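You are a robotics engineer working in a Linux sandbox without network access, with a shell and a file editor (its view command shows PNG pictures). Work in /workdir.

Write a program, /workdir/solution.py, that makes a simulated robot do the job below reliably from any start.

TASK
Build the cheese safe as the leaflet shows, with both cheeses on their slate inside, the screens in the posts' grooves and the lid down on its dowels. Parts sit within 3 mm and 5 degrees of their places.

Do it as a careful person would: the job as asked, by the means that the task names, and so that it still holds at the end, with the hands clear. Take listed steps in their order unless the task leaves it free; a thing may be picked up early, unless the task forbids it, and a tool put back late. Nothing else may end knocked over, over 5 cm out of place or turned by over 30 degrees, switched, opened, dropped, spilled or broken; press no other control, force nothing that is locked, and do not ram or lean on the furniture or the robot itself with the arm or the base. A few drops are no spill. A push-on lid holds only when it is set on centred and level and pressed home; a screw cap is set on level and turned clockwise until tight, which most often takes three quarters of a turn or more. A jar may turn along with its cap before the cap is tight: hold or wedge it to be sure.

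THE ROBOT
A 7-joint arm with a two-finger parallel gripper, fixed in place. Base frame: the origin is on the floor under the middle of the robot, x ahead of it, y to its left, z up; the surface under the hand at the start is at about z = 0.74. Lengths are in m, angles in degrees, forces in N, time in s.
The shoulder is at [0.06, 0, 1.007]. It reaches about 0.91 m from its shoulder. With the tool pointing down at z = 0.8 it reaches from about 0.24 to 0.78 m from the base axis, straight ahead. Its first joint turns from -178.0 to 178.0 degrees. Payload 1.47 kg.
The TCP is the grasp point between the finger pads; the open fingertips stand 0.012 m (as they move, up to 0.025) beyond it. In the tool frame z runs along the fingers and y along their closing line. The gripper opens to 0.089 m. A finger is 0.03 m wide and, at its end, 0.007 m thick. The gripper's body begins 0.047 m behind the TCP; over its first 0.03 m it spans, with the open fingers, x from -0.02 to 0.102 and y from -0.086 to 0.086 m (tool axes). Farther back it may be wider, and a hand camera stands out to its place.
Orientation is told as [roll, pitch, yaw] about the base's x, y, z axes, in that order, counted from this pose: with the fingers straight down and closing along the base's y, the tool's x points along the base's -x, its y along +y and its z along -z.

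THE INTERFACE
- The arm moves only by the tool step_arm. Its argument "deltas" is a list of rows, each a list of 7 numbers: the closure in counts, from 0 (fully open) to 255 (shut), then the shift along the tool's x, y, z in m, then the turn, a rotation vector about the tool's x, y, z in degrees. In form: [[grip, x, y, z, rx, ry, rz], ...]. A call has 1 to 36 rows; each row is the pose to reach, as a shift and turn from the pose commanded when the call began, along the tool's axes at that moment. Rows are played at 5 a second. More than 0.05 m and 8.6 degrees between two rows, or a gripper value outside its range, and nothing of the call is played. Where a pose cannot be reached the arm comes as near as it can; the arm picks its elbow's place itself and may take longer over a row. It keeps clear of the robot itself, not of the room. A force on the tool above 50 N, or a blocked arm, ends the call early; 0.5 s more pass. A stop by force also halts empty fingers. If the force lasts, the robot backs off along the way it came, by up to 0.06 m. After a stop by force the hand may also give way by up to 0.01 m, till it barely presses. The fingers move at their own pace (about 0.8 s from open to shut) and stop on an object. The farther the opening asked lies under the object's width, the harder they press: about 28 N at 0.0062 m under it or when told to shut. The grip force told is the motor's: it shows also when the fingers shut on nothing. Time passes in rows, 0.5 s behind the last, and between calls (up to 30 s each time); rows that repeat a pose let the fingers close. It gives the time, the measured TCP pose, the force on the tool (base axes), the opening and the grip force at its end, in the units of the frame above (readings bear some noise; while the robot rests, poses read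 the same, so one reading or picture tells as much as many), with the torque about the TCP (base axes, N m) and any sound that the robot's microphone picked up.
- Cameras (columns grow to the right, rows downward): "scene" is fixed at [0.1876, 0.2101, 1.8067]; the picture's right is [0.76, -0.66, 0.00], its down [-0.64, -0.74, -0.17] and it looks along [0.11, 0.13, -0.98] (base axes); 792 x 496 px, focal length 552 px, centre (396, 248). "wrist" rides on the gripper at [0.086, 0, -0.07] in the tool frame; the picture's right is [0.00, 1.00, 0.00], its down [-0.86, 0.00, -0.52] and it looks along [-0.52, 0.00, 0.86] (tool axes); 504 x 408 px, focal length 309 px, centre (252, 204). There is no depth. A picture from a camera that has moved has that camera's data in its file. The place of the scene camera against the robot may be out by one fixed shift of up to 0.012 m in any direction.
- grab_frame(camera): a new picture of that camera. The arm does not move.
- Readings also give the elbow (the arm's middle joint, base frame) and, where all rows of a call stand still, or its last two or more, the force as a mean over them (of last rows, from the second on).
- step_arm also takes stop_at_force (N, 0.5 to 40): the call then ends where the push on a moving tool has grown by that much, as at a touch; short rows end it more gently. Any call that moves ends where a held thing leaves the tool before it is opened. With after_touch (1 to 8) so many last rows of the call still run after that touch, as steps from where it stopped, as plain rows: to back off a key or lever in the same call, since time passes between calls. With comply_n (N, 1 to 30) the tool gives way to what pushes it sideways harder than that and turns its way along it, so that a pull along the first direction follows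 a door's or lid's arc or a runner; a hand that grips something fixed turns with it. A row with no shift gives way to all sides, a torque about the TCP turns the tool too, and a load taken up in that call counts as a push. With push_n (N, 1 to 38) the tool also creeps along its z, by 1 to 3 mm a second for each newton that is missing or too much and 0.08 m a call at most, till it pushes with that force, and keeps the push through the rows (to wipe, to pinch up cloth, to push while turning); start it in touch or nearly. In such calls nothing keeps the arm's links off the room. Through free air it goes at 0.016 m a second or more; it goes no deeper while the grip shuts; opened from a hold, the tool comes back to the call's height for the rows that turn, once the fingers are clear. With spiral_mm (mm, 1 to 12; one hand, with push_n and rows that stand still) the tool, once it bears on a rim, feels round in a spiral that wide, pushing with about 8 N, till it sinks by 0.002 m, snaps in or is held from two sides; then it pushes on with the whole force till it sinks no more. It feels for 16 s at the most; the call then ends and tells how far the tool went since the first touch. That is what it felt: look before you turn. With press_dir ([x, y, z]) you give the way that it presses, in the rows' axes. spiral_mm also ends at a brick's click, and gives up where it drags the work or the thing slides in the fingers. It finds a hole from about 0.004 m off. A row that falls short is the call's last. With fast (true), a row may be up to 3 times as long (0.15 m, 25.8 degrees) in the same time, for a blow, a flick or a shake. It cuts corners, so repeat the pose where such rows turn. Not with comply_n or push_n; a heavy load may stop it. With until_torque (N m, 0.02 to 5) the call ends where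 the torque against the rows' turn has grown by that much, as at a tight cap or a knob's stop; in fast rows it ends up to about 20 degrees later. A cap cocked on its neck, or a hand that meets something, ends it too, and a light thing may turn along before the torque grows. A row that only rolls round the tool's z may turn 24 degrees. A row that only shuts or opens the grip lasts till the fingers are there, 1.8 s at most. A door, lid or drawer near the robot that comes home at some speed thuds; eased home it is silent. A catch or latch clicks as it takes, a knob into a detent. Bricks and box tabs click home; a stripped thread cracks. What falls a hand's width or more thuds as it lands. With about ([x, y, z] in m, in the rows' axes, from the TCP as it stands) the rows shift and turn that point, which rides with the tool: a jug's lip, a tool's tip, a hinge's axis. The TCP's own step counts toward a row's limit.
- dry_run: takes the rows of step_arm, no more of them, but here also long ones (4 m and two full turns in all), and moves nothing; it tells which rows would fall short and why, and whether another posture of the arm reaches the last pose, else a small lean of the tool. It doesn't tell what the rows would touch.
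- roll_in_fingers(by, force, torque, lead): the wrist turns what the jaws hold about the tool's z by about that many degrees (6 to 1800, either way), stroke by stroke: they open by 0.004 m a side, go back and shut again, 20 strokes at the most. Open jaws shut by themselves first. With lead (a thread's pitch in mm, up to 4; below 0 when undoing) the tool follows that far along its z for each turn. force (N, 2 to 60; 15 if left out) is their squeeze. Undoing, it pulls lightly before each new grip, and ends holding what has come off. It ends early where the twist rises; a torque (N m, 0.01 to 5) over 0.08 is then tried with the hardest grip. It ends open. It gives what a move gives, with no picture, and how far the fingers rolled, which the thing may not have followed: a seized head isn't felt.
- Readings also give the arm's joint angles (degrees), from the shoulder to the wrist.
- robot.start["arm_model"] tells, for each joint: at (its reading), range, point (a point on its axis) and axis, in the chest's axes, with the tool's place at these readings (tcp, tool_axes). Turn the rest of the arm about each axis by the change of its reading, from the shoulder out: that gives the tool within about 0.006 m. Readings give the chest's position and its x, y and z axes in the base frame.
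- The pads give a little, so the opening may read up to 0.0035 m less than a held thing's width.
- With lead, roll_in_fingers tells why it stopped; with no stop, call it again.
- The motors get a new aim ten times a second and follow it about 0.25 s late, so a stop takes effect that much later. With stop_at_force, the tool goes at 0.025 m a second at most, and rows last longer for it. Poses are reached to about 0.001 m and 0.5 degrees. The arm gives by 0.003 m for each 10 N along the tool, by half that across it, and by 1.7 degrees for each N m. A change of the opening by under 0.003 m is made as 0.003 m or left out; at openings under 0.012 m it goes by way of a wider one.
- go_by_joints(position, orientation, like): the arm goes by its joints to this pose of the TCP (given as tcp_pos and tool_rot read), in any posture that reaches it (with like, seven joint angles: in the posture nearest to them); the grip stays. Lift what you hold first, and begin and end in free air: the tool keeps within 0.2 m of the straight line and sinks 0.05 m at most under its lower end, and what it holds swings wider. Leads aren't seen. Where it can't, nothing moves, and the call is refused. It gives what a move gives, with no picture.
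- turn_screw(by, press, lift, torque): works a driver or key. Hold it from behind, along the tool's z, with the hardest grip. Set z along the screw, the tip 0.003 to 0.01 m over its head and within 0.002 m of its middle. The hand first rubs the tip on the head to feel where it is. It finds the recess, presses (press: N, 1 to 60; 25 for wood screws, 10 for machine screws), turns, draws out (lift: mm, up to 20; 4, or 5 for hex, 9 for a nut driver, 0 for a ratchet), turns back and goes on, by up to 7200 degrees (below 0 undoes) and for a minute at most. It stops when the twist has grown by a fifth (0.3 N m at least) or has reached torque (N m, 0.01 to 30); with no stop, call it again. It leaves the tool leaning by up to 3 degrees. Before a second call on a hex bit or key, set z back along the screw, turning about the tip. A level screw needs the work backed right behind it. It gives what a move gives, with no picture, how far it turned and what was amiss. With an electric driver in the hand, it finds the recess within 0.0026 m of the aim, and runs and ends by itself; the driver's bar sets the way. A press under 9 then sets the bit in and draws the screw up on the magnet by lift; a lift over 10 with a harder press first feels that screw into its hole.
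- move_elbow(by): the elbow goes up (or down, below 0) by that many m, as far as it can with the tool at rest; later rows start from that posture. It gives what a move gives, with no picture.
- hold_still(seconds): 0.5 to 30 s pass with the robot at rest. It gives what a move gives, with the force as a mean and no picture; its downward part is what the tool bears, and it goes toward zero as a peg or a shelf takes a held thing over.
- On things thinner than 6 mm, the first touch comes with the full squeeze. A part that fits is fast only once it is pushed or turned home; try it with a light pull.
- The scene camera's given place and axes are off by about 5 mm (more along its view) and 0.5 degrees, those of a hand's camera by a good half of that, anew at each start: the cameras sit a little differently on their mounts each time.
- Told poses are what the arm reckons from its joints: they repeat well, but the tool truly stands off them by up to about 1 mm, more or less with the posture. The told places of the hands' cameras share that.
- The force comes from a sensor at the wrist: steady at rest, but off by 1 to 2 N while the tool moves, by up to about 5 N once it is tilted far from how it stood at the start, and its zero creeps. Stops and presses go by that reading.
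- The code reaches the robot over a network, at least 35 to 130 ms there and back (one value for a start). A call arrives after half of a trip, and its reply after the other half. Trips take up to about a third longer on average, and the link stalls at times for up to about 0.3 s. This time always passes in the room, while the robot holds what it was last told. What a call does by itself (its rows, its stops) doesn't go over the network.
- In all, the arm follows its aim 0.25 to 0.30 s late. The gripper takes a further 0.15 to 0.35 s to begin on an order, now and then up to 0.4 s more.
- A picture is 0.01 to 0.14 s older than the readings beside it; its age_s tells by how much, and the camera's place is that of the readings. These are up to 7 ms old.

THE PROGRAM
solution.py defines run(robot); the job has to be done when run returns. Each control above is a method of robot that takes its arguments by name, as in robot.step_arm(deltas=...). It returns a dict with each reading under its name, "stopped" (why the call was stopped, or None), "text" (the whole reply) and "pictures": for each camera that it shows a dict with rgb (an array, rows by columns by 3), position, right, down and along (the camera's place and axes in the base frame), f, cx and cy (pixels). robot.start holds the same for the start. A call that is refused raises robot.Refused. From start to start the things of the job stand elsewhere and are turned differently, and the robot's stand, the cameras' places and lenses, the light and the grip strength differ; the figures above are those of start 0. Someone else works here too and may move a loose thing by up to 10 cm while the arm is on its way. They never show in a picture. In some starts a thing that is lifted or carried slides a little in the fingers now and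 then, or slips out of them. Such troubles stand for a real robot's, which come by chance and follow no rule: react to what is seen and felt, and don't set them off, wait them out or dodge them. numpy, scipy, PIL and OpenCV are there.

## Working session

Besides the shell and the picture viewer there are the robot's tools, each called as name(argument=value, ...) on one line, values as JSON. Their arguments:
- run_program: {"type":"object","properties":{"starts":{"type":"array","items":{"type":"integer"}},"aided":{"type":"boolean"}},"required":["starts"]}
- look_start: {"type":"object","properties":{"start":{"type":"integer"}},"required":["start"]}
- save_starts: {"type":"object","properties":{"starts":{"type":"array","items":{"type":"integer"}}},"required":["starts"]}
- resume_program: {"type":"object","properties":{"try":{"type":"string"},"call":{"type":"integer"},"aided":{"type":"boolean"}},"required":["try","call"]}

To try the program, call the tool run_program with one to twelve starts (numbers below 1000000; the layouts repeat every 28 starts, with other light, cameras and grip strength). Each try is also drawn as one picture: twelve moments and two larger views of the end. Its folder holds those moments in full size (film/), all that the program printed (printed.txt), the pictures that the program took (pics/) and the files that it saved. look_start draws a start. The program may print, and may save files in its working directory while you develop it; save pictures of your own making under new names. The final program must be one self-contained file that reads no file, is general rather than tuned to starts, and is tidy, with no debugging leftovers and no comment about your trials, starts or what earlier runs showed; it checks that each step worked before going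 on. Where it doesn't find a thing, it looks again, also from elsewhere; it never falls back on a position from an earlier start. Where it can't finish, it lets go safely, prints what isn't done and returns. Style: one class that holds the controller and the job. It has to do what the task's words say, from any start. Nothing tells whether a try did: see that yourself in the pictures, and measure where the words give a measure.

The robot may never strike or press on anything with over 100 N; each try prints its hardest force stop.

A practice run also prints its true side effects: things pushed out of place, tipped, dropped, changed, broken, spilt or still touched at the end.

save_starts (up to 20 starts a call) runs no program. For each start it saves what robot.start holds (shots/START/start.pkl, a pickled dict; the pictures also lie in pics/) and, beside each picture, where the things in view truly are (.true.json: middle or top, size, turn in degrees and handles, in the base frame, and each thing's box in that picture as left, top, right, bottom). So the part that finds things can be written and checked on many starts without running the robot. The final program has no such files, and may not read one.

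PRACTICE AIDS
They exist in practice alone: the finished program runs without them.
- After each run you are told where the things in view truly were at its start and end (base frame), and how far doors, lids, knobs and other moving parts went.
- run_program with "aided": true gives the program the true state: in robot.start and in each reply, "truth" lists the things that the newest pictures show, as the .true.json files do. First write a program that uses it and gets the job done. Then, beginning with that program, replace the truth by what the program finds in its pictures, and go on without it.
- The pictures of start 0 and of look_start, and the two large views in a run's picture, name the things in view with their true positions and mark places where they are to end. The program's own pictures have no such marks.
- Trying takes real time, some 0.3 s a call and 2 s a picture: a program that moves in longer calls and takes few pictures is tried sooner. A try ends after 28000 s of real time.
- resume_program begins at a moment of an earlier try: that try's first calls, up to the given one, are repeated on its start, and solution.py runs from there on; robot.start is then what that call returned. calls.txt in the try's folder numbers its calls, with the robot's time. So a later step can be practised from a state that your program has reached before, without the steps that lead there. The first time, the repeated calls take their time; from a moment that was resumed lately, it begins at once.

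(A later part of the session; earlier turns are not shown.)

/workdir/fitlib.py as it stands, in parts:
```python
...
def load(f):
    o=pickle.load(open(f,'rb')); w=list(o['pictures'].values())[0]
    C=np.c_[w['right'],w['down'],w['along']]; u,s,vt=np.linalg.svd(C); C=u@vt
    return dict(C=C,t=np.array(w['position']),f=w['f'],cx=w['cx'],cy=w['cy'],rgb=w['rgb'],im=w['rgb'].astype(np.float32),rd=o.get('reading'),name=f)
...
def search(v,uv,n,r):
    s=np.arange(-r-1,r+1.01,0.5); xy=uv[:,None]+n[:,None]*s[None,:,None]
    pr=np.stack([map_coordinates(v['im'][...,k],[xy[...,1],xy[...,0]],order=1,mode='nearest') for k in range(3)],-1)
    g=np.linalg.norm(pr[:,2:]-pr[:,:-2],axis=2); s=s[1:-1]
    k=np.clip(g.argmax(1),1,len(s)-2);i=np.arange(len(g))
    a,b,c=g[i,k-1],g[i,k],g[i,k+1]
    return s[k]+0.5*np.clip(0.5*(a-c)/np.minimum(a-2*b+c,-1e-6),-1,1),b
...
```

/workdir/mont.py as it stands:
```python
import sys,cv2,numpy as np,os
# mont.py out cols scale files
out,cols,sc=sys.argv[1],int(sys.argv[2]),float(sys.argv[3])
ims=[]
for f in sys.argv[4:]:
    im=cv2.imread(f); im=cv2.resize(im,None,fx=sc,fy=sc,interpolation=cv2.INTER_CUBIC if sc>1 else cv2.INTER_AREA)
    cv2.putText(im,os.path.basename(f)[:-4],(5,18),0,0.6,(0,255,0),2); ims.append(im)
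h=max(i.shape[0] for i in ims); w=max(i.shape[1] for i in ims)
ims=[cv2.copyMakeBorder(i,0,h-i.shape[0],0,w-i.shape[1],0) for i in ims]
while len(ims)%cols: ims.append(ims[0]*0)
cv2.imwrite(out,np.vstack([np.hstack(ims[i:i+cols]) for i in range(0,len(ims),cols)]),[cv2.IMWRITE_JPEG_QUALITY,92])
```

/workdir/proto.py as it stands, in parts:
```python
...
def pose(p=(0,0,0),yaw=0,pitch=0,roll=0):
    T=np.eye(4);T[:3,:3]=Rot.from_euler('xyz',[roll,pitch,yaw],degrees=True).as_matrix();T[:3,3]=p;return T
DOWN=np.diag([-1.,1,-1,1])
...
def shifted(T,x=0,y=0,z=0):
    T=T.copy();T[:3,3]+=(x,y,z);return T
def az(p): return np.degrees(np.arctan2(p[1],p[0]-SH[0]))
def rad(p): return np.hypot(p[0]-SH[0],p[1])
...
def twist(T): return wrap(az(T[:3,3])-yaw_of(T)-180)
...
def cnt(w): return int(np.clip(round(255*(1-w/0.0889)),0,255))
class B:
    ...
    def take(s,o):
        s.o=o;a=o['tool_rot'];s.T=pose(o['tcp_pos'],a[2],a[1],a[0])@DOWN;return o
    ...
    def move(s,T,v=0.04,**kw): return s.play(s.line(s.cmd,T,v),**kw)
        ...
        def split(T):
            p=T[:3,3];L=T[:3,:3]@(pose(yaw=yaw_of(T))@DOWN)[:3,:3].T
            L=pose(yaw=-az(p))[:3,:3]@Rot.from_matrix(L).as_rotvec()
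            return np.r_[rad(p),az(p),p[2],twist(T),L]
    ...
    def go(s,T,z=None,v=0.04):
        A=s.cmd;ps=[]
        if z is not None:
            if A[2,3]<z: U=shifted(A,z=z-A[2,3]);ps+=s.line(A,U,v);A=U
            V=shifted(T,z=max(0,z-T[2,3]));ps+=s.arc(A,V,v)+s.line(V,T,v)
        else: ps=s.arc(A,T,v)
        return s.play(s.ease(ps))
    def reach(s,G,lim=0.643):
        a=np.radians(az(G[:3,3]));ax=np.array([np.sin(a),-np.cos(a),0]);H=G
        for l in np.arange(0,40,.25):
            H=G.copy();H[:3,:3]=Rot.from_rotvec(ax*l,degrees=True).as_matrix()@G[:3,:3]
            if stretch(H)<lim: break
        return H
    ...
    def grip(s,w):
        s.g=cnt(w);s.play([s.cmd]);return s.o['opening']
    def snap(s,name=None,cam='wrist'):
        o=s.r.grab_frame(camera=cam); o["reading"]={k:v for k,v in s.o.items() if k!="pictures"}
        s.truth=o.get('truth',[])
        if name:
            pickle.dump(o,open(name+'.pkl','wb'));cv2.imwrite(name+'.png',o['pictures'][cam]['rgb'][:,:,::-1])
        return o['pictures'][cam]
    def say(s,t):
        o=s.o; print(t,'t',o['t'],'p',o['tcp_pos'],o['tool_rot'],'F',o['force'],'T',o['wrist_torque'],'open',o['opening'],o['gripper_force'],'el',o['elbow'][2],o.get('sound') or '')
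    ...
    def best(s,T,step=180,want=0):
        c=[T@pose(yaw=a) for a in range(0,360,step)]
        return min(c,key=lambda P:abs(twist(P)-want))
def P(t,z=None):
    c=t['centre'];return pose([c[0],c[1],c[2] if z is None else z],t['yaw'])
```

```bash
cd /workdir; cat > dist.py <<'E'
import sys,re,numpy as np
for d in sys.argv[1:]:
    print('==',d);L=open(d+'/printed.txt').read().splitlines();g=None;prev=None;n=0
    for l in L:
        if l.startswith('grip '):
            m=re.match(r'grip (.*) t ([\d.]+) p \[(.*?)\]',l);g=(m[1],float(m[2]),float(m[3].split(',')[2]));prev=None
        elif 'left the tool' in l:
            m=re.search(r' t ([\d.]+) \[(.*?)\](.*?)\[',l);print('  LEFT',g[0],'dt %.1f dz %.3f'%(float(m[1])-g[1],float(m[2].split(',')[2])-g[2]),m[3])
        elif l.strip().startswith('held'):
            m=re.search(r'\[(.*?)\] yaw (\S+) tilt (\S+)',l);v=np.array(m[1].split(),float);y=float(m[2])
            nom={'grooved post':.042,'cheese slate':.037,'round cheese':.010,'square cheese':.012,'short screen':.0615,'long screen':.0615,'cheese safe lid':.022}[g[0]]
            if (prev is None and (abs(v[2]-nom)>.003 or abs(v[0])>.003)) or (prev is not None and (np.abs(v-prev[0]).max()>.003 or abs((y-prev[1]+180)%360-180)>1.5)): print('  SLID',l.strip()[:90],'| was',prev)
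            prev=(v,y)
        elif re.match(r'\s+(put (lifted|lost|over|pre)|MOVED)',l):
            m=re.search(r'\[(.*?)\] \S+ -> \[(.*?)\]',l);a,b=[np.array(x.split(','),float) for x in m.groups()]
            if np.linalg.norm(a-b)>.004 and n<9: print(' ',l.strip());n+=1
E
python dist.py runs/011_start{1,2,3,4,7,8,9,10,11,12,13}
```

```text
== runs/011_start1
  SLID held over short screen [ 0.0002 -0.      0.0659] yaw -0.1 tilt 0 open 0.0061 t 159.8 | was (array([0.0017, 0.0015, 0.0597]), -0.1)
  put lifted long screen [0.095, 0.737, 0.805] -32.0 -> [0.116, 0.773, 0.805] -32.0 0 t 211.7
  put pre long screen [0.116, 0.771, 0.805] -32.0 -> [0.265, 0.516, 0.817] -125.0 0 t 228.8
  SLID held lifted long screen [-0.0007  0.0008  0.0499] yaw 0.1 tilt 0 open 0.0058 t 240.5 | was None
  put pre cheese safe lid [0.524, 0.343, 0.762] -39.0 -> [0.479, 0.318, 0.762] -39.0 0 t 255.0
== runs/011_start2
  SLID held lifted grooved post [-0.0011  0.0008  0.0674] yaw -0.1 tilt 0 open 0.0241 t 77.7 | was None
  SLID held over cheese slate [ 0.0025 -0.0005  0.0401] yaw 92.2 tilt 1 open 0.018 t 99.4 | was (array([0.0019, 0.0006, 0.0362]), 90.1)
  SLID held over square cheese [-0.0002  0.0002  0.0183] yaw 90.0 tilt 0 open 0.0415 t 138.3 | was (array([0.0004, 0.0005, 0.0128]), 90.1)
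  SLID held over long screen [-0.0006 -0.0005  0.0676] yaw 0.1 tilt 0 open 0.0061 t 204.1 | was (array([-0.0005,  0.0004,  0.0606]), -0.2)
  SLID held lid cheese safe lid [-0.0073  0.0001  0.0233] yaw 12.5 tilt 0 open 0.0292 t 254.2 | was None
== runs/011_start3
== runs/011_start4
  SLID held over long screen [ 0.0001 -0.0001  0.0616] yaw -0.0 tilt 0 open 0.0061 t 216.2 | was (array([0.0003, 0.001 , 0.0585]), 0.4)
== runs/011_start7
  LEFT cheese slate dt 2.4 dz 0.167   None 
  LEFT long screen dt 1.3 dz 0.029   None 
  put lifted long screen [0.172, 0.727, 0.805] -51.0 -> [0.168, 0.733, 0.805] -51.0 0 t 178.2
  put lifted long screen [0.203, 0.752, 0.805] -51.0 -> [0.117, 0.691, 0.805] -51.0 0 t 195.5
  MOVED lifted screen holder [0.157, 0.715, 0.754] -51.0 -> [0.106, 0.673, 0.754] -51.0 0 t 195.5
  MOVED after long screen [0.168, 0.733, 0.805] -51.0 -> [0.117, 0.691, 0.805] -51.0 0 t 226.0
== runs/011_start8
  SLID held over long screen [0.0007 0.0004 0.0661] yaw 0.0 tilt 0 open 0.0061 t 221.1 | was (array([0.0002, 0.0005, 0.0617]), 0.1)
== runs/011_start9
  put pre cheese slate [0.421, 0.141, 0.775] 98.0 -> [0.4, 0.188, 0.775] 98.0 0 t 25.5
  LEFT round cheese dt 2.4 dz 0.174   None 
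  put lifted round cheese [0.451, -0.014, 0.755] -127.0 -> [0.453, -0.011, 0.758] -129.0 8 t 52.8
  SLID held over cheese safe lid [-0.0038 -0.0001  0.0275] yaw 101.7 tilt 0 open 0.029 t 94.7 | was (array([-0.0004,  0.0001,  0.0227]), 102.9)
== runs/011_start10
== runs/011_start11
  LEFT short screen dt 3.3 dz 0.153   None 
  put lifted short screen [0.179, 0.526, 0.805] -39.0 -> [0.196, 0.538, 0.819] -39.0 22 t 150.8
  SLID held lifted short screen [-0.0058 -0.0042  0.051 ] yaw 0.2 tilt 2 open 0.0115 t 164.9 | was None
  SLID held lifted short screen [0.0001 0.0014 0.063 ] yaw 0.2 tilt 2 open 0.0115 t 164.9 | was (array([-0.0058, -0.0042,  0.051 ]), 0.2)
  MOVED lifted long screen [0.229, 0.588, 0.805] -39.0 -> [0.233, 0.592, 0.805] -39.0 0 t 164.9
  MOVED lifted long screen [0.254, 0.619, 0.805] -39.0 -> [0.259, 0.623, 0.805] -39.0 0 t 164.9
  MOVED lifted screen holder [0.216, 0.572, 0.754] -39.0 -> [0.221, 0.577, 0.754] -39.0 0 t 164.9
  SLID held over short screen [-0.0052 -0.004   0.0515] yaw 0.1 tilt 2 open 0.0115 t 170.6 | was (array([0.0001, 0.0014, 0.063 ]), 0.2)
  SLID held over short screen [0.0008 0.0017 0.0635] yaw 0.1 tilt 2 open 0.0115 t 170.6 | was (array([-0.0052, -0.004 ,  0.0515]), 0.1)
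  MOVED after grooved post [0.25, 0.302, 0.818] -123.0 -> [0.246, 0.305, 0.819] -123.0 5 t 175.8
  MOVED after grooved post [0.36, 0.232, 0.818] -123.0 -> [0.364, 0.229, 0.819] -123.0 5 t 175.8
  MOVED pre short screen [0.304, 0.268, 0.817] 147.0 -> [0.315, 0.269, 0.896] 147.0 35 t 182.2
  MOVED pre short screen [0.315, 0.269, 0.896] 147.0 -> [0.304, 0.268, 0.817] 147.0 0 t 182.2
  MOVED lifted short screen [0.304, 0.268, 0.817] 147.0 -> [0.315, 0.269, 0.896] 147.0 35 t 189.2
  SLID held over long screen [-0.0004 -0.0003  0.0682] yaw -0.1 tilt 0 open 0.0059 t 210.6 | was (array([-0.0002,  0.0003,  0.0613]), 0.1)
== runs/011_start12
  LEFT cheese slate dt 2.6 dz 0.168   None 
== runs/011_start13
  SLID held over grooved post [0.0003 0.0001 0.0436] yaw 0.1 tilt 0 open 0.0239 t 79.8 | was (array([0.0005, 0.0004, 0.0406]), -0.1)
  LEFT cheese slate dt 2.8 dz 0.168   None 
  put pre round cheese [0.287, 0.2, 0.755] -165.0 -> [0.279, 0.255, 0.755] -164.0 0 t 99.0
  put pre round cheese [0.279, 0.255, 0.755] -164.0 -> [0.272, 0.293, 0.755] -169.0 0 t 101.4
  SLID held lifted short screen [0.0002 0.0008 0.0662] yaw 0.0 tilt 0 open 0.0059 t 137.6 | was None
```

```bash
cd /workdir; head -5 runs/011_start6/printed.txt | cut -c1-200;  head -6 runs/011_start9/printed.txt | cut -c1-200; python - <<'E'
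import pickle
for s in range(28):
    o=pickle.load(open(f'shots/{s}/start.pkl','rb'));print(s,o['tcp_pos'],o['tool_rot'],o['joint angles'])
o=pickle.load(open('runs/011_start6/S80.pkl','rb'))['reading'];print(o['text'])
o=pickle.load(open('runs/011_start9/S80.pkl','rb'))['reading'];print(o['text'])
print(pickle.load(open(f'shots/0/start.pkl','rb'))['arm_model'])
E
```

```text
  ! None t 2.6 [0.4943, 0.0491, 1.0692] reach None [-0.0776  0.065   0.0653]
  ! None t 3.6 [0.494, 0.0494, 1.0696] reach None [-0.1667  0.272   0.0806]
  ! None t 4.6 [0.4943, 0.0507, 1.0678] reach None [-0.3796  0.4189  0.1199]
  ! None t 6.1 [0.4943, 0.0507, 1.0677] reach None [-0.4422 -0.068  -0.1677]
  ! None t 7.3 [0.4892, 0.0581, 1.0644] reach None [-0.4333 -0.0665 -0.2044]
  ! None t 7.6 [0.4733, 0.315, 1.1203] reach None [-0.005   0.0695  0.0006]
new {'name': 'cheese safe leaflet', 'centre': [0.683, 0.497, 0.873], 'size': [0.42, 0.193, 0.265], 'yaw': -64.0, 'tilt': 0, 'foot_top_z': [0.74, 1.005]}
  ! None t 8.5 [0.47, 0.3179, 1.1204] reach None [-0.1337  0.3486  0.0232]
  ! None t 10.2 [0.3798, 0.4075, 1.0584] reach None [-0.2344  0.0771 -0.1584]
  ! None t 16.7 [0.2798, 0.45, 0.9716] reach None [-0.1316  0.0418 -0.1116]
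blocked t 16.7 p [0.2798, 0.45, 0.9716] [-1.8, -2.4, -79.0] F [0.0, 0.1, 0.2] T [-0.01, 0.0, 0.0] open 0.0449 0.0 el 1.2349 
0 [0.2646, 0.3035, 1.0643] [-0.1, -0.1, 0.2] [55.7, -21.9, 0.4, 122.6, 0.0, 79.4, -124.2]
1 [-0.0847, 0.5127, 1.0887] [0.0, 0.0, 0.1] [105.5, 11.4, 0.4, 82.9, -0.1, 85.7, -74.3]
2 [0.4117, 0.3401, 1.0527] [0.0, 0.0, 0.0] [42.4, 1.9, 1.7, 100.6, -0.1, 77.5, -135.9]
3 [-0.0305, 0.471, 1.0368] [0.0, 0.0, -0.1] [100.5, 0.1, 0.5, 105.3, 0.0, 74.6, -79.0]
4 [0.0979, 0.3744, 0.9977] [0.0, 0.0, 0.0] [83.5, -19.1, 0.7, 131.1, 0.2, 68.0, -96.0]
5 [0.071, 0.4856, 1.0773] [0.0, 0.0, 0.0] [88.5, 1.4, 0.2, 97.2, 0.0, 81.4, -91.3]
6 [0.4625, 0.0201, 0.993] [0.0, 0.0, 0.1] [89.4, 61.4, -116.1, 122.2, 52.2, 94.2, 138.9]
7 [0.4334, 0.0934, 1.0499] [0.0, 0.0, 0.1] [88.0, -39.6, -54.6, 119.8, -31.3, 86.4, -137.1]
8 [0.3993, 0.2341, 1.0466] [0.0, 0.0, 0.0] [49.1, -13.5, -12.9, 117.6, -3.1, 75.5, -142.7]
9 [0.4531, 0.0918, 1.0461] [-0.1, 0.1, 0.0] [93.8, -40.1, -59.9, 116.8, -33.9, 86.9, -136.7]
10 [0.4172, 0.3324, 1.0533] [0.0, 0.0, 0.0] [41.0, 1.7, 1.9, 100.8, 0.0, 77.6, -137.0]
11 [0.4212, 0.3285, 1.0188] [0.1, 0.0, 0.0] [40.5, 1.9, 1.8, 106.1, 0.0, 71.9, -137.7]
12 [0.0497, 0.3531, 1.0265] [0.0, 0.0, 0.0] [90.9, -24.4, 0.6, 130.8, 0.2, 73.6, -88.6]
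13 [0.1561, 0.4204, 1.0286] [0.0, 0.0, 0.1] [76.4, -9.1, 0.7, 116.7, 0.1, 72.5, -103.0]
14 [0.4579, 0.0671, 1.0723] [0.0, -0.1, -0.1] [90.7, -39.2, -58.3, 112.7, -32.6, 90.4, -140.9]
15 [0.0901, 0.3974, 1.0839] [0.0, 0.0, -0.1] [85.0, -15.5, 0.6, 113.8, 0.2, 81.7, -94.4]
16 [0.4378, 0.3052, 0.9991] [0.0, 0.0, 0.0] [34.4, 2.0, 4.6, 109.3, -0.2, 68.8, -141.0]
17 [0.0288, 0.5126, 1.0818] [0.0, 0.0, 0.0] [93.3, 7.2, 0.1, 89.4, 0.0, 83.4, -86.6]
18 [0.074, 0.3876, 1.0289] [0.0, 0.0, 0.1] [86.5, -17.5, 1.2, 124.6, 0.4, 72.9, -92.5]
19 [0.1921, 0.3693, 1.0348] [0.0, 0.0, 0.0] [71.2, -16.8, -0.8, 123.0, -0.2, 73.8, -109.5]
20 [-0.0186, 0.4197, 1.0806] [0.0, 0.1, 0.0] [99.2, -10.1, 1.2, 109.1, 0.3, 80.9, -79.7]
21 [0.1972, 0.3805, 1.0651] [0.0, 0.0, 0.0] [69.2, -14.5, 0.9, 115.9, 0.2, 78.6, -110.0]
22 [0.4629, 0.0048, 1.0283] [0.0, 0.0, 0.1] [84.6, 61.8, -119.6, 117.2, 51.0, 99.9, 136.2]
23 [0.1473, 0.4023, 0.9914] [0.0, 0.0, 0.1] [77.7, -11.9, 0.0, 125.6, 0.0, 66.4, -102.3]
24 [0.0794, 0.412, 1.0232] [0.0, 0.0, 0.0] [87.1, -12.7, 0.2, 121.1, 0.0, 71.6, -92.8]
25 [0.4262, 0.3217, 1.0187] [0.0, 0.0, 0.0] [39.4, 1.8, 2.0, 106.2, -0.1, 72.0, -138.7]
26 [0.0128, 0.4865, 1.0563] [-0.1, 0.0, -0.1] [95.2, 1.9, 0.4, 100.0, 0.0, 78.2, -84.4]
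27 [0.296, 0.2772, 1.0411] [0.1, 0.0, 0.0] [48.4, -22.4, 1.0, 126.8, 0.4, 75.6, -130.8]
t: 4.6
tcp_pos: [0.4943, 0.0507, 1.0678]
tool_rot: [-3.3, 1.9, -48.6]
force: [0.1, -0.5, 0.1]
wrist_torque: [0.07, 0.01, 0.01]
opening: 0.0888
gripper_force: 0.2
joint angles: [40.9, 98.1, -153.7, 96.0, 88.3, 155.6, 175.2]
elbow: [0.3, 0.1768, 1.0119]
out of reach, approached as far as the arm can: row 1 (row 1: joint 7 at its end (1 is at the shoulder); short by 0.032 m and 3.0 degrees)
joints allow a turn about the tool's z of: [0.0, -350.0]
chest position: [-0.0001, -0.0001, 1.0069]
chest axes: [[1.0, 0.0, 0.0], [0.0, 1.0, 0.0], [0.0, 0.0, 1.0]]
t: 8.5
tcp_pos: [0.47, 0.3179, 1.1204]
tool_rot: [-0.1, -9.9, -142.3]
force: [0.1, 0.0, 0.2]
wrist_torque: [0.0, 0.0, -0.01]
opening: 0.0888
gripper_force: 0.1
joint angles: [175.7, -46.7, -89.8, 58.9, -46.3, 119.7, 26.5]
elbow: [0.2771, 0.036, 1.208]
out of reach, approached as far as the arm can: row 1 (row 1: joint 1 at its end (1 is at the shoulder); short by 0.035 m and 4.0 degrees)
joints allow a turn about the tool's z of: [150.0, -200.0]
chest position: [0.0004, -0.0, 1.0071]
chest axes: [[1.0, 0.0, 0.0], [0.0, 1.0, 0.0], [0.0, 0.0, 1.0]]
{'at': [55.66, -21.93, 0.37, 122.6, -0.02, 79.35, -124.22], 'range': [[-175.0, 175.0], [-116.0, 118.0], [-175.0, 175.0], [-3.0, 181.0], [-175.0, 175.0], [-95.0, 178.0], [-175.0, 175.0]], 'point': [[0.06, 0.0, 0.0], [0.06, 0.0, 0.0], [-0.0017, -0.0904, 0.2718], [0.0255, -0.05, 0.2914], [0.2217, 0.241, 0.3042], [0.2217, 0.241, 0.3042], [0.2644, 0.3038, 0.2071]], 'axis': [[0.0, 0.0, 1.0], [-0.8257, 0.5642, 0.0], [-0.2107, -0.3084, 0.9276], [-0.829, 0.5593, -0.0024], [0.55, 0.8144, -0.1851], [-0.829, 0.5592, -0.0027], [0.002, -0.0018, -1.0]], 'slides': [False, False, False, False, False, False, False],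 'tcp': [0.2647, 0.3035, 0.0573], 'tool_axes': [[-1.0, -0.0038, -0.002], [-0.0038, 1.0, -0.0018], [0.002, -0.0018, -1.0]]}
```

```bash
cd /workdir; python mont.py v/a.jpg 4 0.9 runs/011_start3/{00a,00b,00c,00e,07a,07b,07c,07d,10a,10r,11a,11c}.png; python - <<'E'
import cv2,numpy as np
a=cv2.imread('runs/006_start11/G190.png');b=cv2.imread('runs/011_start11/07x.png');c=cv2.imread('runs/007_start11/p1d.png');print(a.shape)
cv2.imwrite('v/b.jpg',np.hstack([cv2.resize(x,None,fx=600/x.shape[0],fy=600/x.shape[0]) for x in (a,b,c)]))
E
```

```text
(496, 792, 3)
```

View /workdir/v/a.jpg

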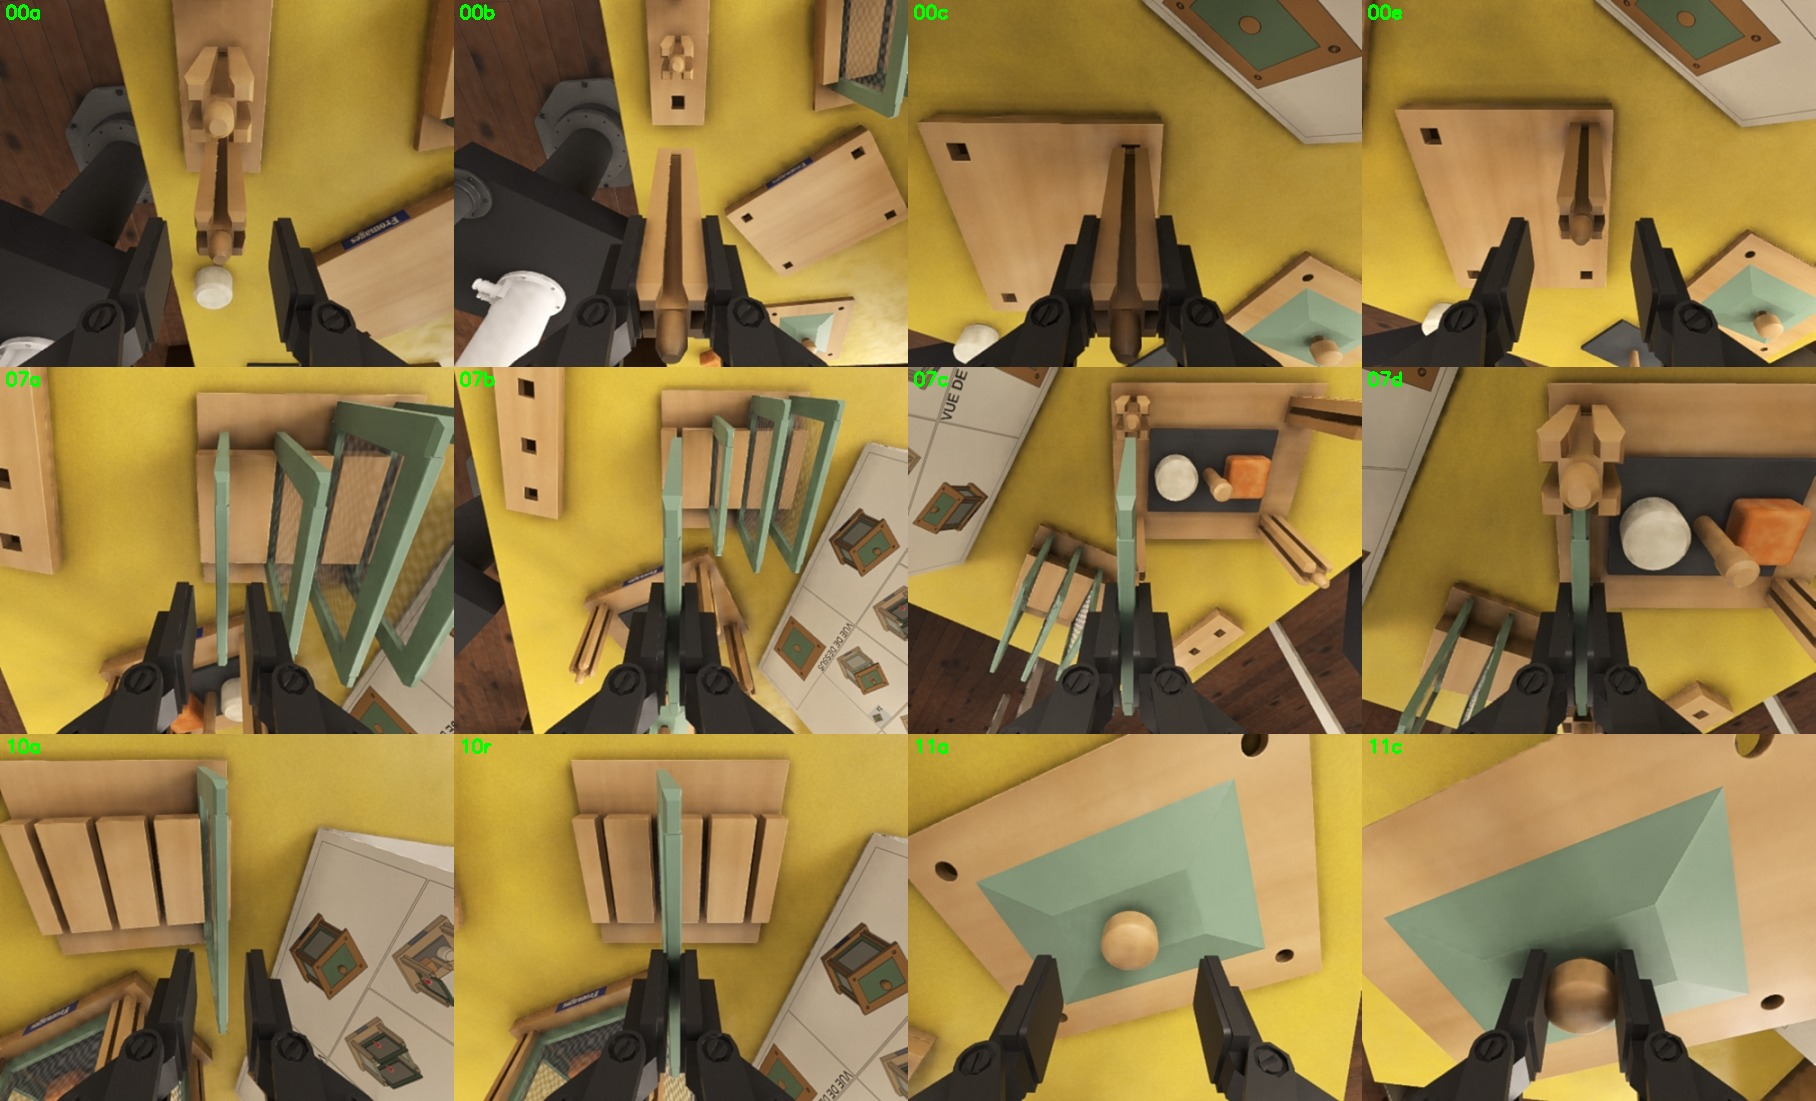

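View /workdir/v/b.jpg

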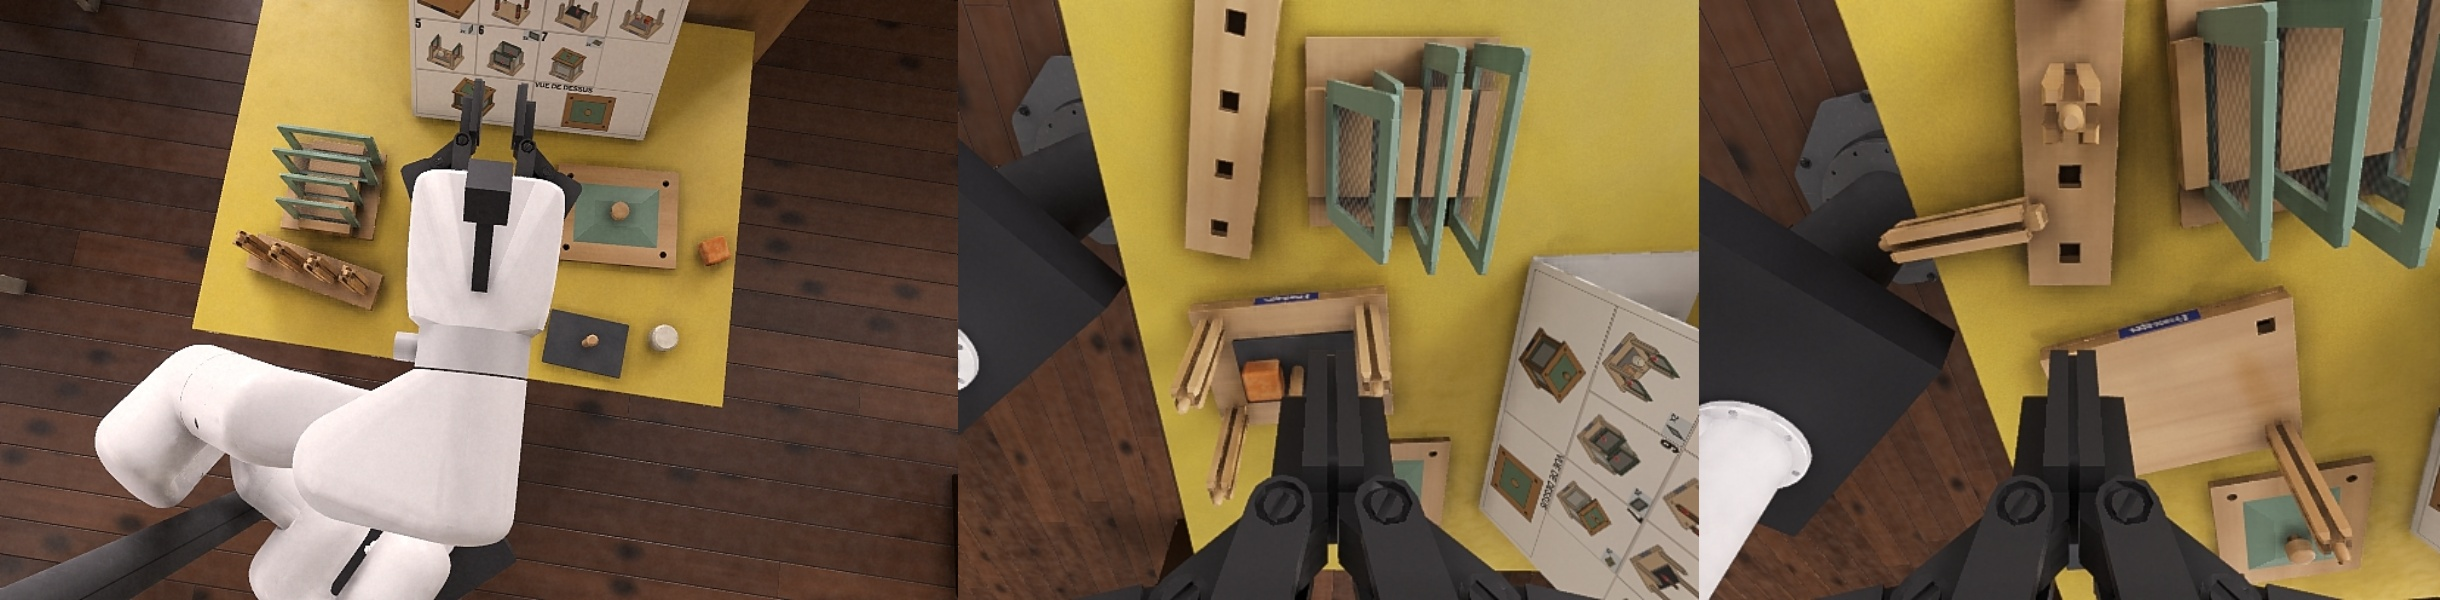

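```bash
cd /workdir; cat > exp1.py <<'E'
import builtins
LOG=open('log.txt','w')
def print(*a): builtins.print(*a,file=LOG,flush=True)
def joints(b,T):
    p=T[:3,3];e=Rot.from_matrix((T@DOWN)[:3,:3]).as_euler('xyz',degrees=True)
    o=b.r.go_by_joints(position=[float(x) for x in p],orientation=[float(x) for x in e],like=[float(az(p)),10,0,90,0,80,float(twist(T))])
    b.take(o);b.cmd=b.T.copy();print('joints',o['joint angles'],o['stopped'],o['t'],p-b.T[:3,3])
def run(robot):
    b=B(robot);tr=list(b.truth)
    for a in (45,75):
        joints(b,pose((0.06+0.5*np.cos(np.radians(a)),0.5*np.sin(np.radians(a)),1.1),a-180)@DOWN)
    b.snap();tr=b.truth
    parts=[t for t in tr if t['name']=='grooved post' or 'screen' in t['name'] and 'holder' not in t['name'] and rad(t['centre'])<0.70]
    for k in range(40):
        if not parts: break
        t=parts[k%len(parts)];post='post' in t['name']
        G=b.best(P(t,0.851 if post else 0.851)@DOWN);op=0.045 if post else 0.02;b.g=cnt(op)
        if k%4==0: b.go(shifted(b.cmd,z=0.03));joints(b,b.reach(shifted(G,z=0.13),0.63))
        b.go(shifted(G,z=0.06),0.92)
        if not b.move(G,stop_at_force=5): b.say('blocked');b.go(shifted(G,z=0.06));parts.remove(t);continue
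        b.grip(0);t0=b.o['t']
        ok=b.move(shifted(G,z=0.03),v=0.01,stop_at_force=10) and b.go(shifted(G,z=0.10),v=0.012)
        if ok: ok=b.go(shifted(G,z=0.06))
        if not ok or b.o['opening']<0.003:
            b.say('LOST');b.go(shifted(G,z=0.13));b.snap(f'x{k}')
            print(k,'was',t['name'],t['centre'],'now',[(u['centre'],u['yaw'],u['tilt']) for u in b.truth if u['name']==t['name'] and (u['tilt']>0 or np.linalg.norm(np.subtract(u['centre'],t['centre']))<0.02)])
            if not any(u['tilt']==0 and np.linalg.norm(np.subtract(u['centre'],t['centre']))<0.003 for u in b.truth): parts.remove(t)
            continue
        b.move(shifted(G,z=-0.002),stop_at_force=4);dz=b.T[2,3]-G[2,3]
        if dz>0.002: b.snap(f'y{k}');print(k,t['name'],'dz %.4f'%dz,[(u['centre'],u['tilt']) for u in b.truth if u['name']==t['name'] and np.linalg.norm(np.subtract(u['centre'],t['centre']))<0.03],t['centre'])
        if dz>0.002 and not any(u['tilt']==0 and np.linalg.norm(np.subtract(u['centre'],t['centre']))<0.003 for u in b.truth):
            b.move(shifted(G,z=-0.002),stop_at_force=10)
        b.grip(op);b.go(shifted(G,z=0.06))
    print('cycles',k+1)
E
cat proto.py exp1.py > solution.py
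```

```text
(no output)
```

run_program(starts=[6,7,9,11,12,13], aided=true)

```text
start 6: the program ran to its end; ended at 723 s after 411 calls; force stops 0; side effects: none; picture: runs/012_start6/film.png
truly, at the start (base frame, m): cheese safe base middle [0.46, 0.313, 0.75], turned -155.0 degrees; grooved post middle [0.116, 0.541, 0.818], turned -46.0 degrees; grooved post middle [0.156, 0.499, 0.818], turned -46.0 degrees; grooved post middle [0.196, 0.457, 0.818], turned -46.0 degrees; grooved post middle [0.236, 0.416, 0.818], turned -46.0 degrees; short screen middle [0.252, 0.538, 0.805], turned -49.0 degrees; short screen middle [0.283, 0.564, 0.805], turned -49.0 degrees; long screen middle [0.313, 0.59, 0.805], turned -49.0 degrees; long screen middle [0.343, 0.616, 0.805], turned -49.0 degrees; cheese slate middle [0.474, 0.075, 0.775], turned -55.0 degrees; round cheese middle [0.553, -0.107, 0.755], turned 106.0 degrees; square cheese middle [0.588, -0.037, 0.753], turned 137.0 degrees; cheese safe lid middle [0.699, 0.132, 0.762], turned -72.0 degrees
truly, at the end (base frame, m): cheese safe base middle [0.46, 0.313, 0.75], turned -155.0 degrees; grooved post middle [0.116, 0.543, 0.818], turned -46.0 degrees; grooved post middle [0.157, 0.499, 0.818], turned -46.0 degrees; grooved post middle [0.237, 0.416, 0.818], turned -46.0 degrees; short screen middle [0.252, 0.538, 0.805], turned -49.0 degrees; short screen middle [0.283, 0.564, 0.805], turned -49.0 degrees; long screen middle [0.314, 0.589, 0.805], turned -49.0 degrees; long screen middle [0.342, 0.618, 0.805], turned -49.0 degrees; cheese slate middle [0.474, 0.075, 0.775], turned -55.0 degrees; round cheese middle [0.553, -0.107, 0.755], turned 106.0 degrees; square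 cheese middle [0.588, -0.037, 0.753], turned 137.0 degrees; cheese safe lid middle [0.699, 0.132, 0.762], turned -72.0 degrees; screen holder middle [0.298, 0.577, 0.754], turned -49.0 degrees; cheese safe leaflet middle [0.567, 0.577, 0.873], turned -51.0 degrees; post holder middle [0.176, 0.479, 0.75], turned -46.0 degrees

start 7: the program ran to its end; ended at 535 s after 311 calls; force stops 0; side effects: safe post on the floor; picture: runs/012_start7/film.png
truly, at the start (base frame, m): cheese safe base middle [0.367, 0.481, 0.75], turned 5.0 degrees; grooved post middle [-0.01, 0.614, 0.818], turned -46.0 degrees; grooved post middle [0.03, 0.572, 0.818], turned -46.0 degrees; grooved post middle [0.07, 0.53, 0.818], turned -46.0 degrees; grooved post middle [0.11, 0.488, 0.818], turned -46.0 degrees; short screen middle [0.109, 0.677, 0.805], turned -51.0 degrees; short screen middle [0.141, 0.702, 0.805], turned -51.0 degrees; long screen middle [0.172, 0.727, 0.805], turned -51.0 degrees; long screen middle [0.203, 0.752, 0.805], turned -51.0 degrees; cheese slate middle [0.427, 0.216, 0.775], turned -43.0 degrees; round cheese middle [0.408, 0.107, 0.755], turned 138.0 degrees; square cheese middle [0.504, 0.055, 0.753], turned -42.0 degrees; cheese safe lid middle [0.632, 0.267, 0.762], turned -136.0 degrees
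truly, at the end (base frame, m): cheese safe base middle [0.367, 0.481, 0.75], turned 5.0 degrees; grooved post middle [-0.114, 0.591, 0.012], turned -26.0 degrees; grooved post middle [0.071, 0.531, 0.792], turned -46.0 degrees; grooved post middle [0.117, 0.482, 0.792], turned -46.0 degrees; grooved post middle [0.166, 0.429, 0.762], turned 134.0 degrees; short screen middle [0.056, 0.655, 0.768], turned -49.0 degrees; short screen middle [0.141, 0.702, 0.805], turned -51.0 degrees; long screen middle [0.172, 0.727, 0.805], turned -51.0 degrees; long screen middle [0.203, 0.752, 0.805], turned -51.0 degrees; cheese slate middle [0.427, 0.216, 0.775], turned -43.0 degrees; round cheese middle [0.408, 0.107, 0.755], turned 138.0 degrees; square cheese middle [0.504, 0.055, 0.753], turned -42.0 degrees; cheese safe lid middle [0.632, 0.267, 0.762], turned -136.0 degrees; post holder middle [0.05, 0.552, 0.75], turned -47.0 degrees; screen holder middle [0.156, 0.714, 0.754], turned -51.0 degrees

start 9: the program ran to its end; ended at 699 s after 385 calls; force stops 0; side effects: none; picture: runs/012_start9/film.png
truly, at the start (base frame, m): cheese safe base middle [0.345, 0.394, 0.75], turned -60.0 degrees; grooved post middle [0.025, 0.624, 0.818], turned -42.0 degrees; grooved post middle [0.068, 0.585, 0.818], turned -42.0 degrees; grooved post middle [0.111, 0.546, 0.818], turned -42.0 degrees; grooved post middle [0.154, 0.507, 0.818], turned -42.0 degrees; short screen middle [0.216, 0.627, 0.805], turned -43.0 degrees; short screen middle [0.243, 0.657, 0.805], turned -43.0 degrees; long screen middle [0.27, 0.686, 0.805], turned -43.0 degrees; long screen middle [0.297, 0.715, 0.805], turned -43.0 degrees; cheese slate middle [0.421,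 0.141, 0.775], turned 98.0 degrees; round cheese middle [0.451, -0.014, 0.755], turned -127.0 degrees; square cheese middle [0.534, 0.011, 0.753], turned -65.0 degrees; cheese safe lid middle [0.585, 0.224, 0.762], turned -54.0 degrees
truly, at the end (base frame, m): cheese safe base middle [0.345, 0.394, 0.75], turned -60.0 degrees; grooved post middle [0.026, 0.627, 0.818], turned -42.0 degrees; grooved post middle [0.068, 0.588, 0.818], turned -42.0 degrees; grooved post middle [0.111, 0.548, 0.818], turned -42.0 degrees; grooved post middle [0.154, 0.51, 0.818], turned -42.0 degrees; short screen middle [0.176, 0.584, 0.768], turned -43.0 degrees; short screen middle [0.204, 0.616, 0.777], turned -43.0 degrees; long screen middle [0.27, 0.686, 0.805], turned -43.0 degrees; long screen middle [0.297, 0.716, 0.805], turned -43.0 degrees; cheese slate middle [0.421, 0.141, 0.775], turned 98.0 degrees; round cheese middle [0.451, -0.014, 0.755], turned -127.0 degrees; square cheese middle [0.534, 0.011, 0.753], turned -65.0 degrees; cheese safe lid middle [0.585, 0.224, 0.762], turned -54.0 degrees; post holder middle [0.09, 0.567, 0.75], turned -42.0 degrees; screen holder middle [0.257, 0.672, 0.754], turned -43.0 degrees

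start 11: the program ran to its end; ended at 688 s after 408 calls; force stops 0; side effects: none; picture: runs/012_start11/film.png
truly, at the start (base frame, m): cheese safe base middle [0.351, 0.339, 0.75], turned -123.0 degrees; grooved post middle [0.061, 0.526, 0.818], turned -50.0 degrees; grooved post middle [0.098, 0.482, 0.818], turned -50.0 degrees; grooved post middle [0.135, 0.437, 0.818], turned -50.0 degrees; grooved post middle [0.173, 0.393, 0.818], turned -50.0 degrees; short screen middle [0.179, 0.526, 0.805], turned -39.0 degrees; short screen middle [0.204, 0.557, 0.805], turned -39.0 degrees; long screen middle [0.229, 0.588, 0.805], turned -39.0 degrees; long screen middle [0.254, 0.619, 0.805], turned -39.0 degrees; cheese slate middle [0.452, 0.112, 0.775], turned -43.0 degrees; round cheese middle [0.567, 0.05, 0.755], turned 64.0 degrees; square cheese middle [0.729, 0.131, 0.753], turned 78.0 degrees; cheese safe lid middle [0.62, 0.274, 0.762], turned -36.0 degrees; cheese safe leaflet middle [0.63, 0.567, 0.873], turned -37.0 degrees; screen holder middle [0.216, 0.572, 0.754], turned -39.0 degrees; post holder middle [0.117, 0.459, 0.75], turned -50.0 degrees
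truly, at the end (base frame, m): cheese safe base middle [0.351, 0.339, 0.75], turned -123.0 degrees; grooved post middle [0.061, 0.526, 0.818], turned -50.0 degrees; grooved post middle [0.041, 0.434, 0.763], turned -50.0 degrees; grooved post middle [0.089, 0.377, 0.763], turned -33.0 degrees; grooved post middle [0.172, 0.394, 0.818], turned -50.0 degrees; short screen middle [0.142, 0.487, 0.78], turned -39.0 degrees; short screen middle [0.206, 0.555, 0.805], turned -39.0 degrees; long screen middle [0.228, 0.588, 0.805], turned -39.0 degrees; long screen middle [0.255, 0.618, 0.805], turned -39.0 degrees; cheese slate middle [0.452, 0.112, 0.775], turned -43.0 degrees; round cheese middle [0.567, 0.05, 0.755], turned 64.0 degrees; square cheese middle [0.729, 0.131, 0.753], turned 78.0 degrees; cheese safe lid middle [0.62, 0.274, 0.762], turned -36.0 degrees; screen holder middle [0.216, 0.572, 0.754], turned -39.0 degrees; post holder middle [0.117, 0.459, 0.75], turned -50.0 degrees; cheese safe leaflet middle [0.63, 0.567, 0.873], turned -37.0 degrees

start 12: the program ran to its end; ended at 679 s after 390 calls; force stops 0; side effects: none; picture: runs/012_start12/film.png
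truly, at the start (base frame, m): cheese safe base middle [0.384, 0.402, 0.75], turned 25.0 degrees; grooved post middle [0.011, 0.616, 0.818], turned -35.0 degrees; grooved post middle [0.058, 0.583, 0.818], turned -35.0 degrees; grooved post middle [0.106, 0.549, 0.818], turned -35.0 degrees; grooved post middle [0.153, 0.516, 0.818], turned -35.0 degrees; short screen middle [0.154, 0.633, 0.805], turned -52.0 degrees; short screen middle [0.186, 0.657, 0.805], turned -52.0 degrees; long screen middle [0.217, 0.682, 0.805], turned -52.0 degrees; long screen middle [0.249, 0.706, 0.805], turned -52.0 degrees; cheese slate middle [0.455, 0.107, 0.775], turned -59.0 degrees; round cheese middle [0.496, -0.022, 0.755], turned 128.0 degrees; square cheese middle [0.632, 0.06, 0.753], turned -50.0 degrees; cheese safe lid middle [0.577, 0.219, 0.762], turned -46.0 degrees; post holder middle [0.082, 0.566, 0.75], turned -35.0 degrees; screen holder middle [0.201, 0.669, 0.754], turned -52.0 degrees
truly, at the end (base frame, m): cheese safe base middle [0.384, 0.402, 0.75], turned 25.0 degrees; grooved post middle [0.009, 0.617, 0.818], turned -35.0 degrees; grooved post middle [0.057, 0.583, 0.818], turned -29.0 degrees; grooved post middle [0.143, 0.517, 0.789], turned 0.0 degrees; grooved post middle [0.225, 0.491, 0.763], turned 145.0 degrees; short screen middle [0.19, 0.66, 0.801], turned -52.0 degrees; short screen middle [0.212, 0.679, 0.809], turned -53.0 degrees; long screen middle [0.224, 0.675, 0.807], turned -52.0 degrees; long screen middle [0.253, 0.709, 0.805], turned -52.0 degrees; cheese slate middle [0.455, 0.107, 0.775], turned -59.0 degrees; round cheese middle [0.496, -0.022, 0.755], turned 128.0 degrees; square cheese middle [0.632, 0.06, 0.753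], turned -50.0 degrees; cheese safe lid middle [0.577, 0.219, 0.762], turned -46.0 degrees; post holder middle [0.081, 0.567, 0.75], turned -35.0 degrees; screen holder middle [0.203, 0.671, 0.754], turned -52.0 degrees

start 13: the program ran to its end; ended at 716 s after 407 calls; force stops 0; side effects: none; picture: runs/012_start13/film.png
truly, at the start (base frame, m): cheese safe base middle [0.446, 0.39, 0.75], turned 75.0 degrees; grooved post middle [0.108, 0.568, 0.818], turned -53.0 degrees; grooved post middle [0.142, 0.521, 0.818], turned -53.0 degrees; grooved post middle [0.177, 0.475, 0.818], turned -53.0 degrees; grooved post middle [0.212, 0.428, 0.818], turned -53.0 degrees; short screen middle [0.244, 0.567, 0.805], turned -55.0 degrees; short screen middle [0.276, 0.59, 0.805], turned -55.0 degrees; long screen middle [0.309, 0.613, 0.805], turned -55.0 degrees; long screen middle [0.342, 0.636, 0.805], turned -55.0 degrees; cheese slate middle [0.426, 0.091, 0.775], turned 130.0 degrees; round cheese middle [0.287, 0.2, 0.755], turned -165.0 degrees; square cheese middle [0.591, -0.019, 0.753], turned -69.0 degrees; cheese safe lid middle [0.653, 0.189, 0.762], turned -31.0 degrees; post holder middle [0.16, 0.498, 0.75], turned -53.0 degrees; screen holder middle [0.293, 0.601, 0.754], turned -55.0 degrees
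truly, at the end (base frame, m): cheese safe base middle [0.447, 0.39, 0.75], turned 75.0 degrees; grooved post middle [0.108, 0.569, 0.818], turned -53.0 degrees; grooved post middle [0.143, 0.522, 0.818], turned -53.0 degrees; grooved post middle [0.177, 0.475, 0.818], turned -53.0 degrees; grooved post middle [0.212, 0.428, 0.818], turned -53.0 degrees; short screen middle [0.244, 0.568, 0.805], turned -55.0 degrees; short screen middle [0.276, 0.588, 0.805], turned -55.0 degrees; long screen middle [0.332, 0.517, 0.814], turned -59.0 degrees; long screen middle [0.342, 0.637, 0.805], turned -55.0 degrees; cheese slate middle [0.426, 0.091, 0.775], turned 130.0 degrees; round cheese middle [0.287, 0.2, 0.755], turned -165.0 degrees; square cheese middle [0.591, -0.019, 0.753], turned -69.0 degrees; cheese safe lid middle [0.653, 0.189, 0.762], turned -31.0 degrees; screen holder middle [0.293, 0.602, 0.754], turned -55.0 degrees; post holder middle [0.16, 0.498, 0.75], turned -53.0 degrees
```

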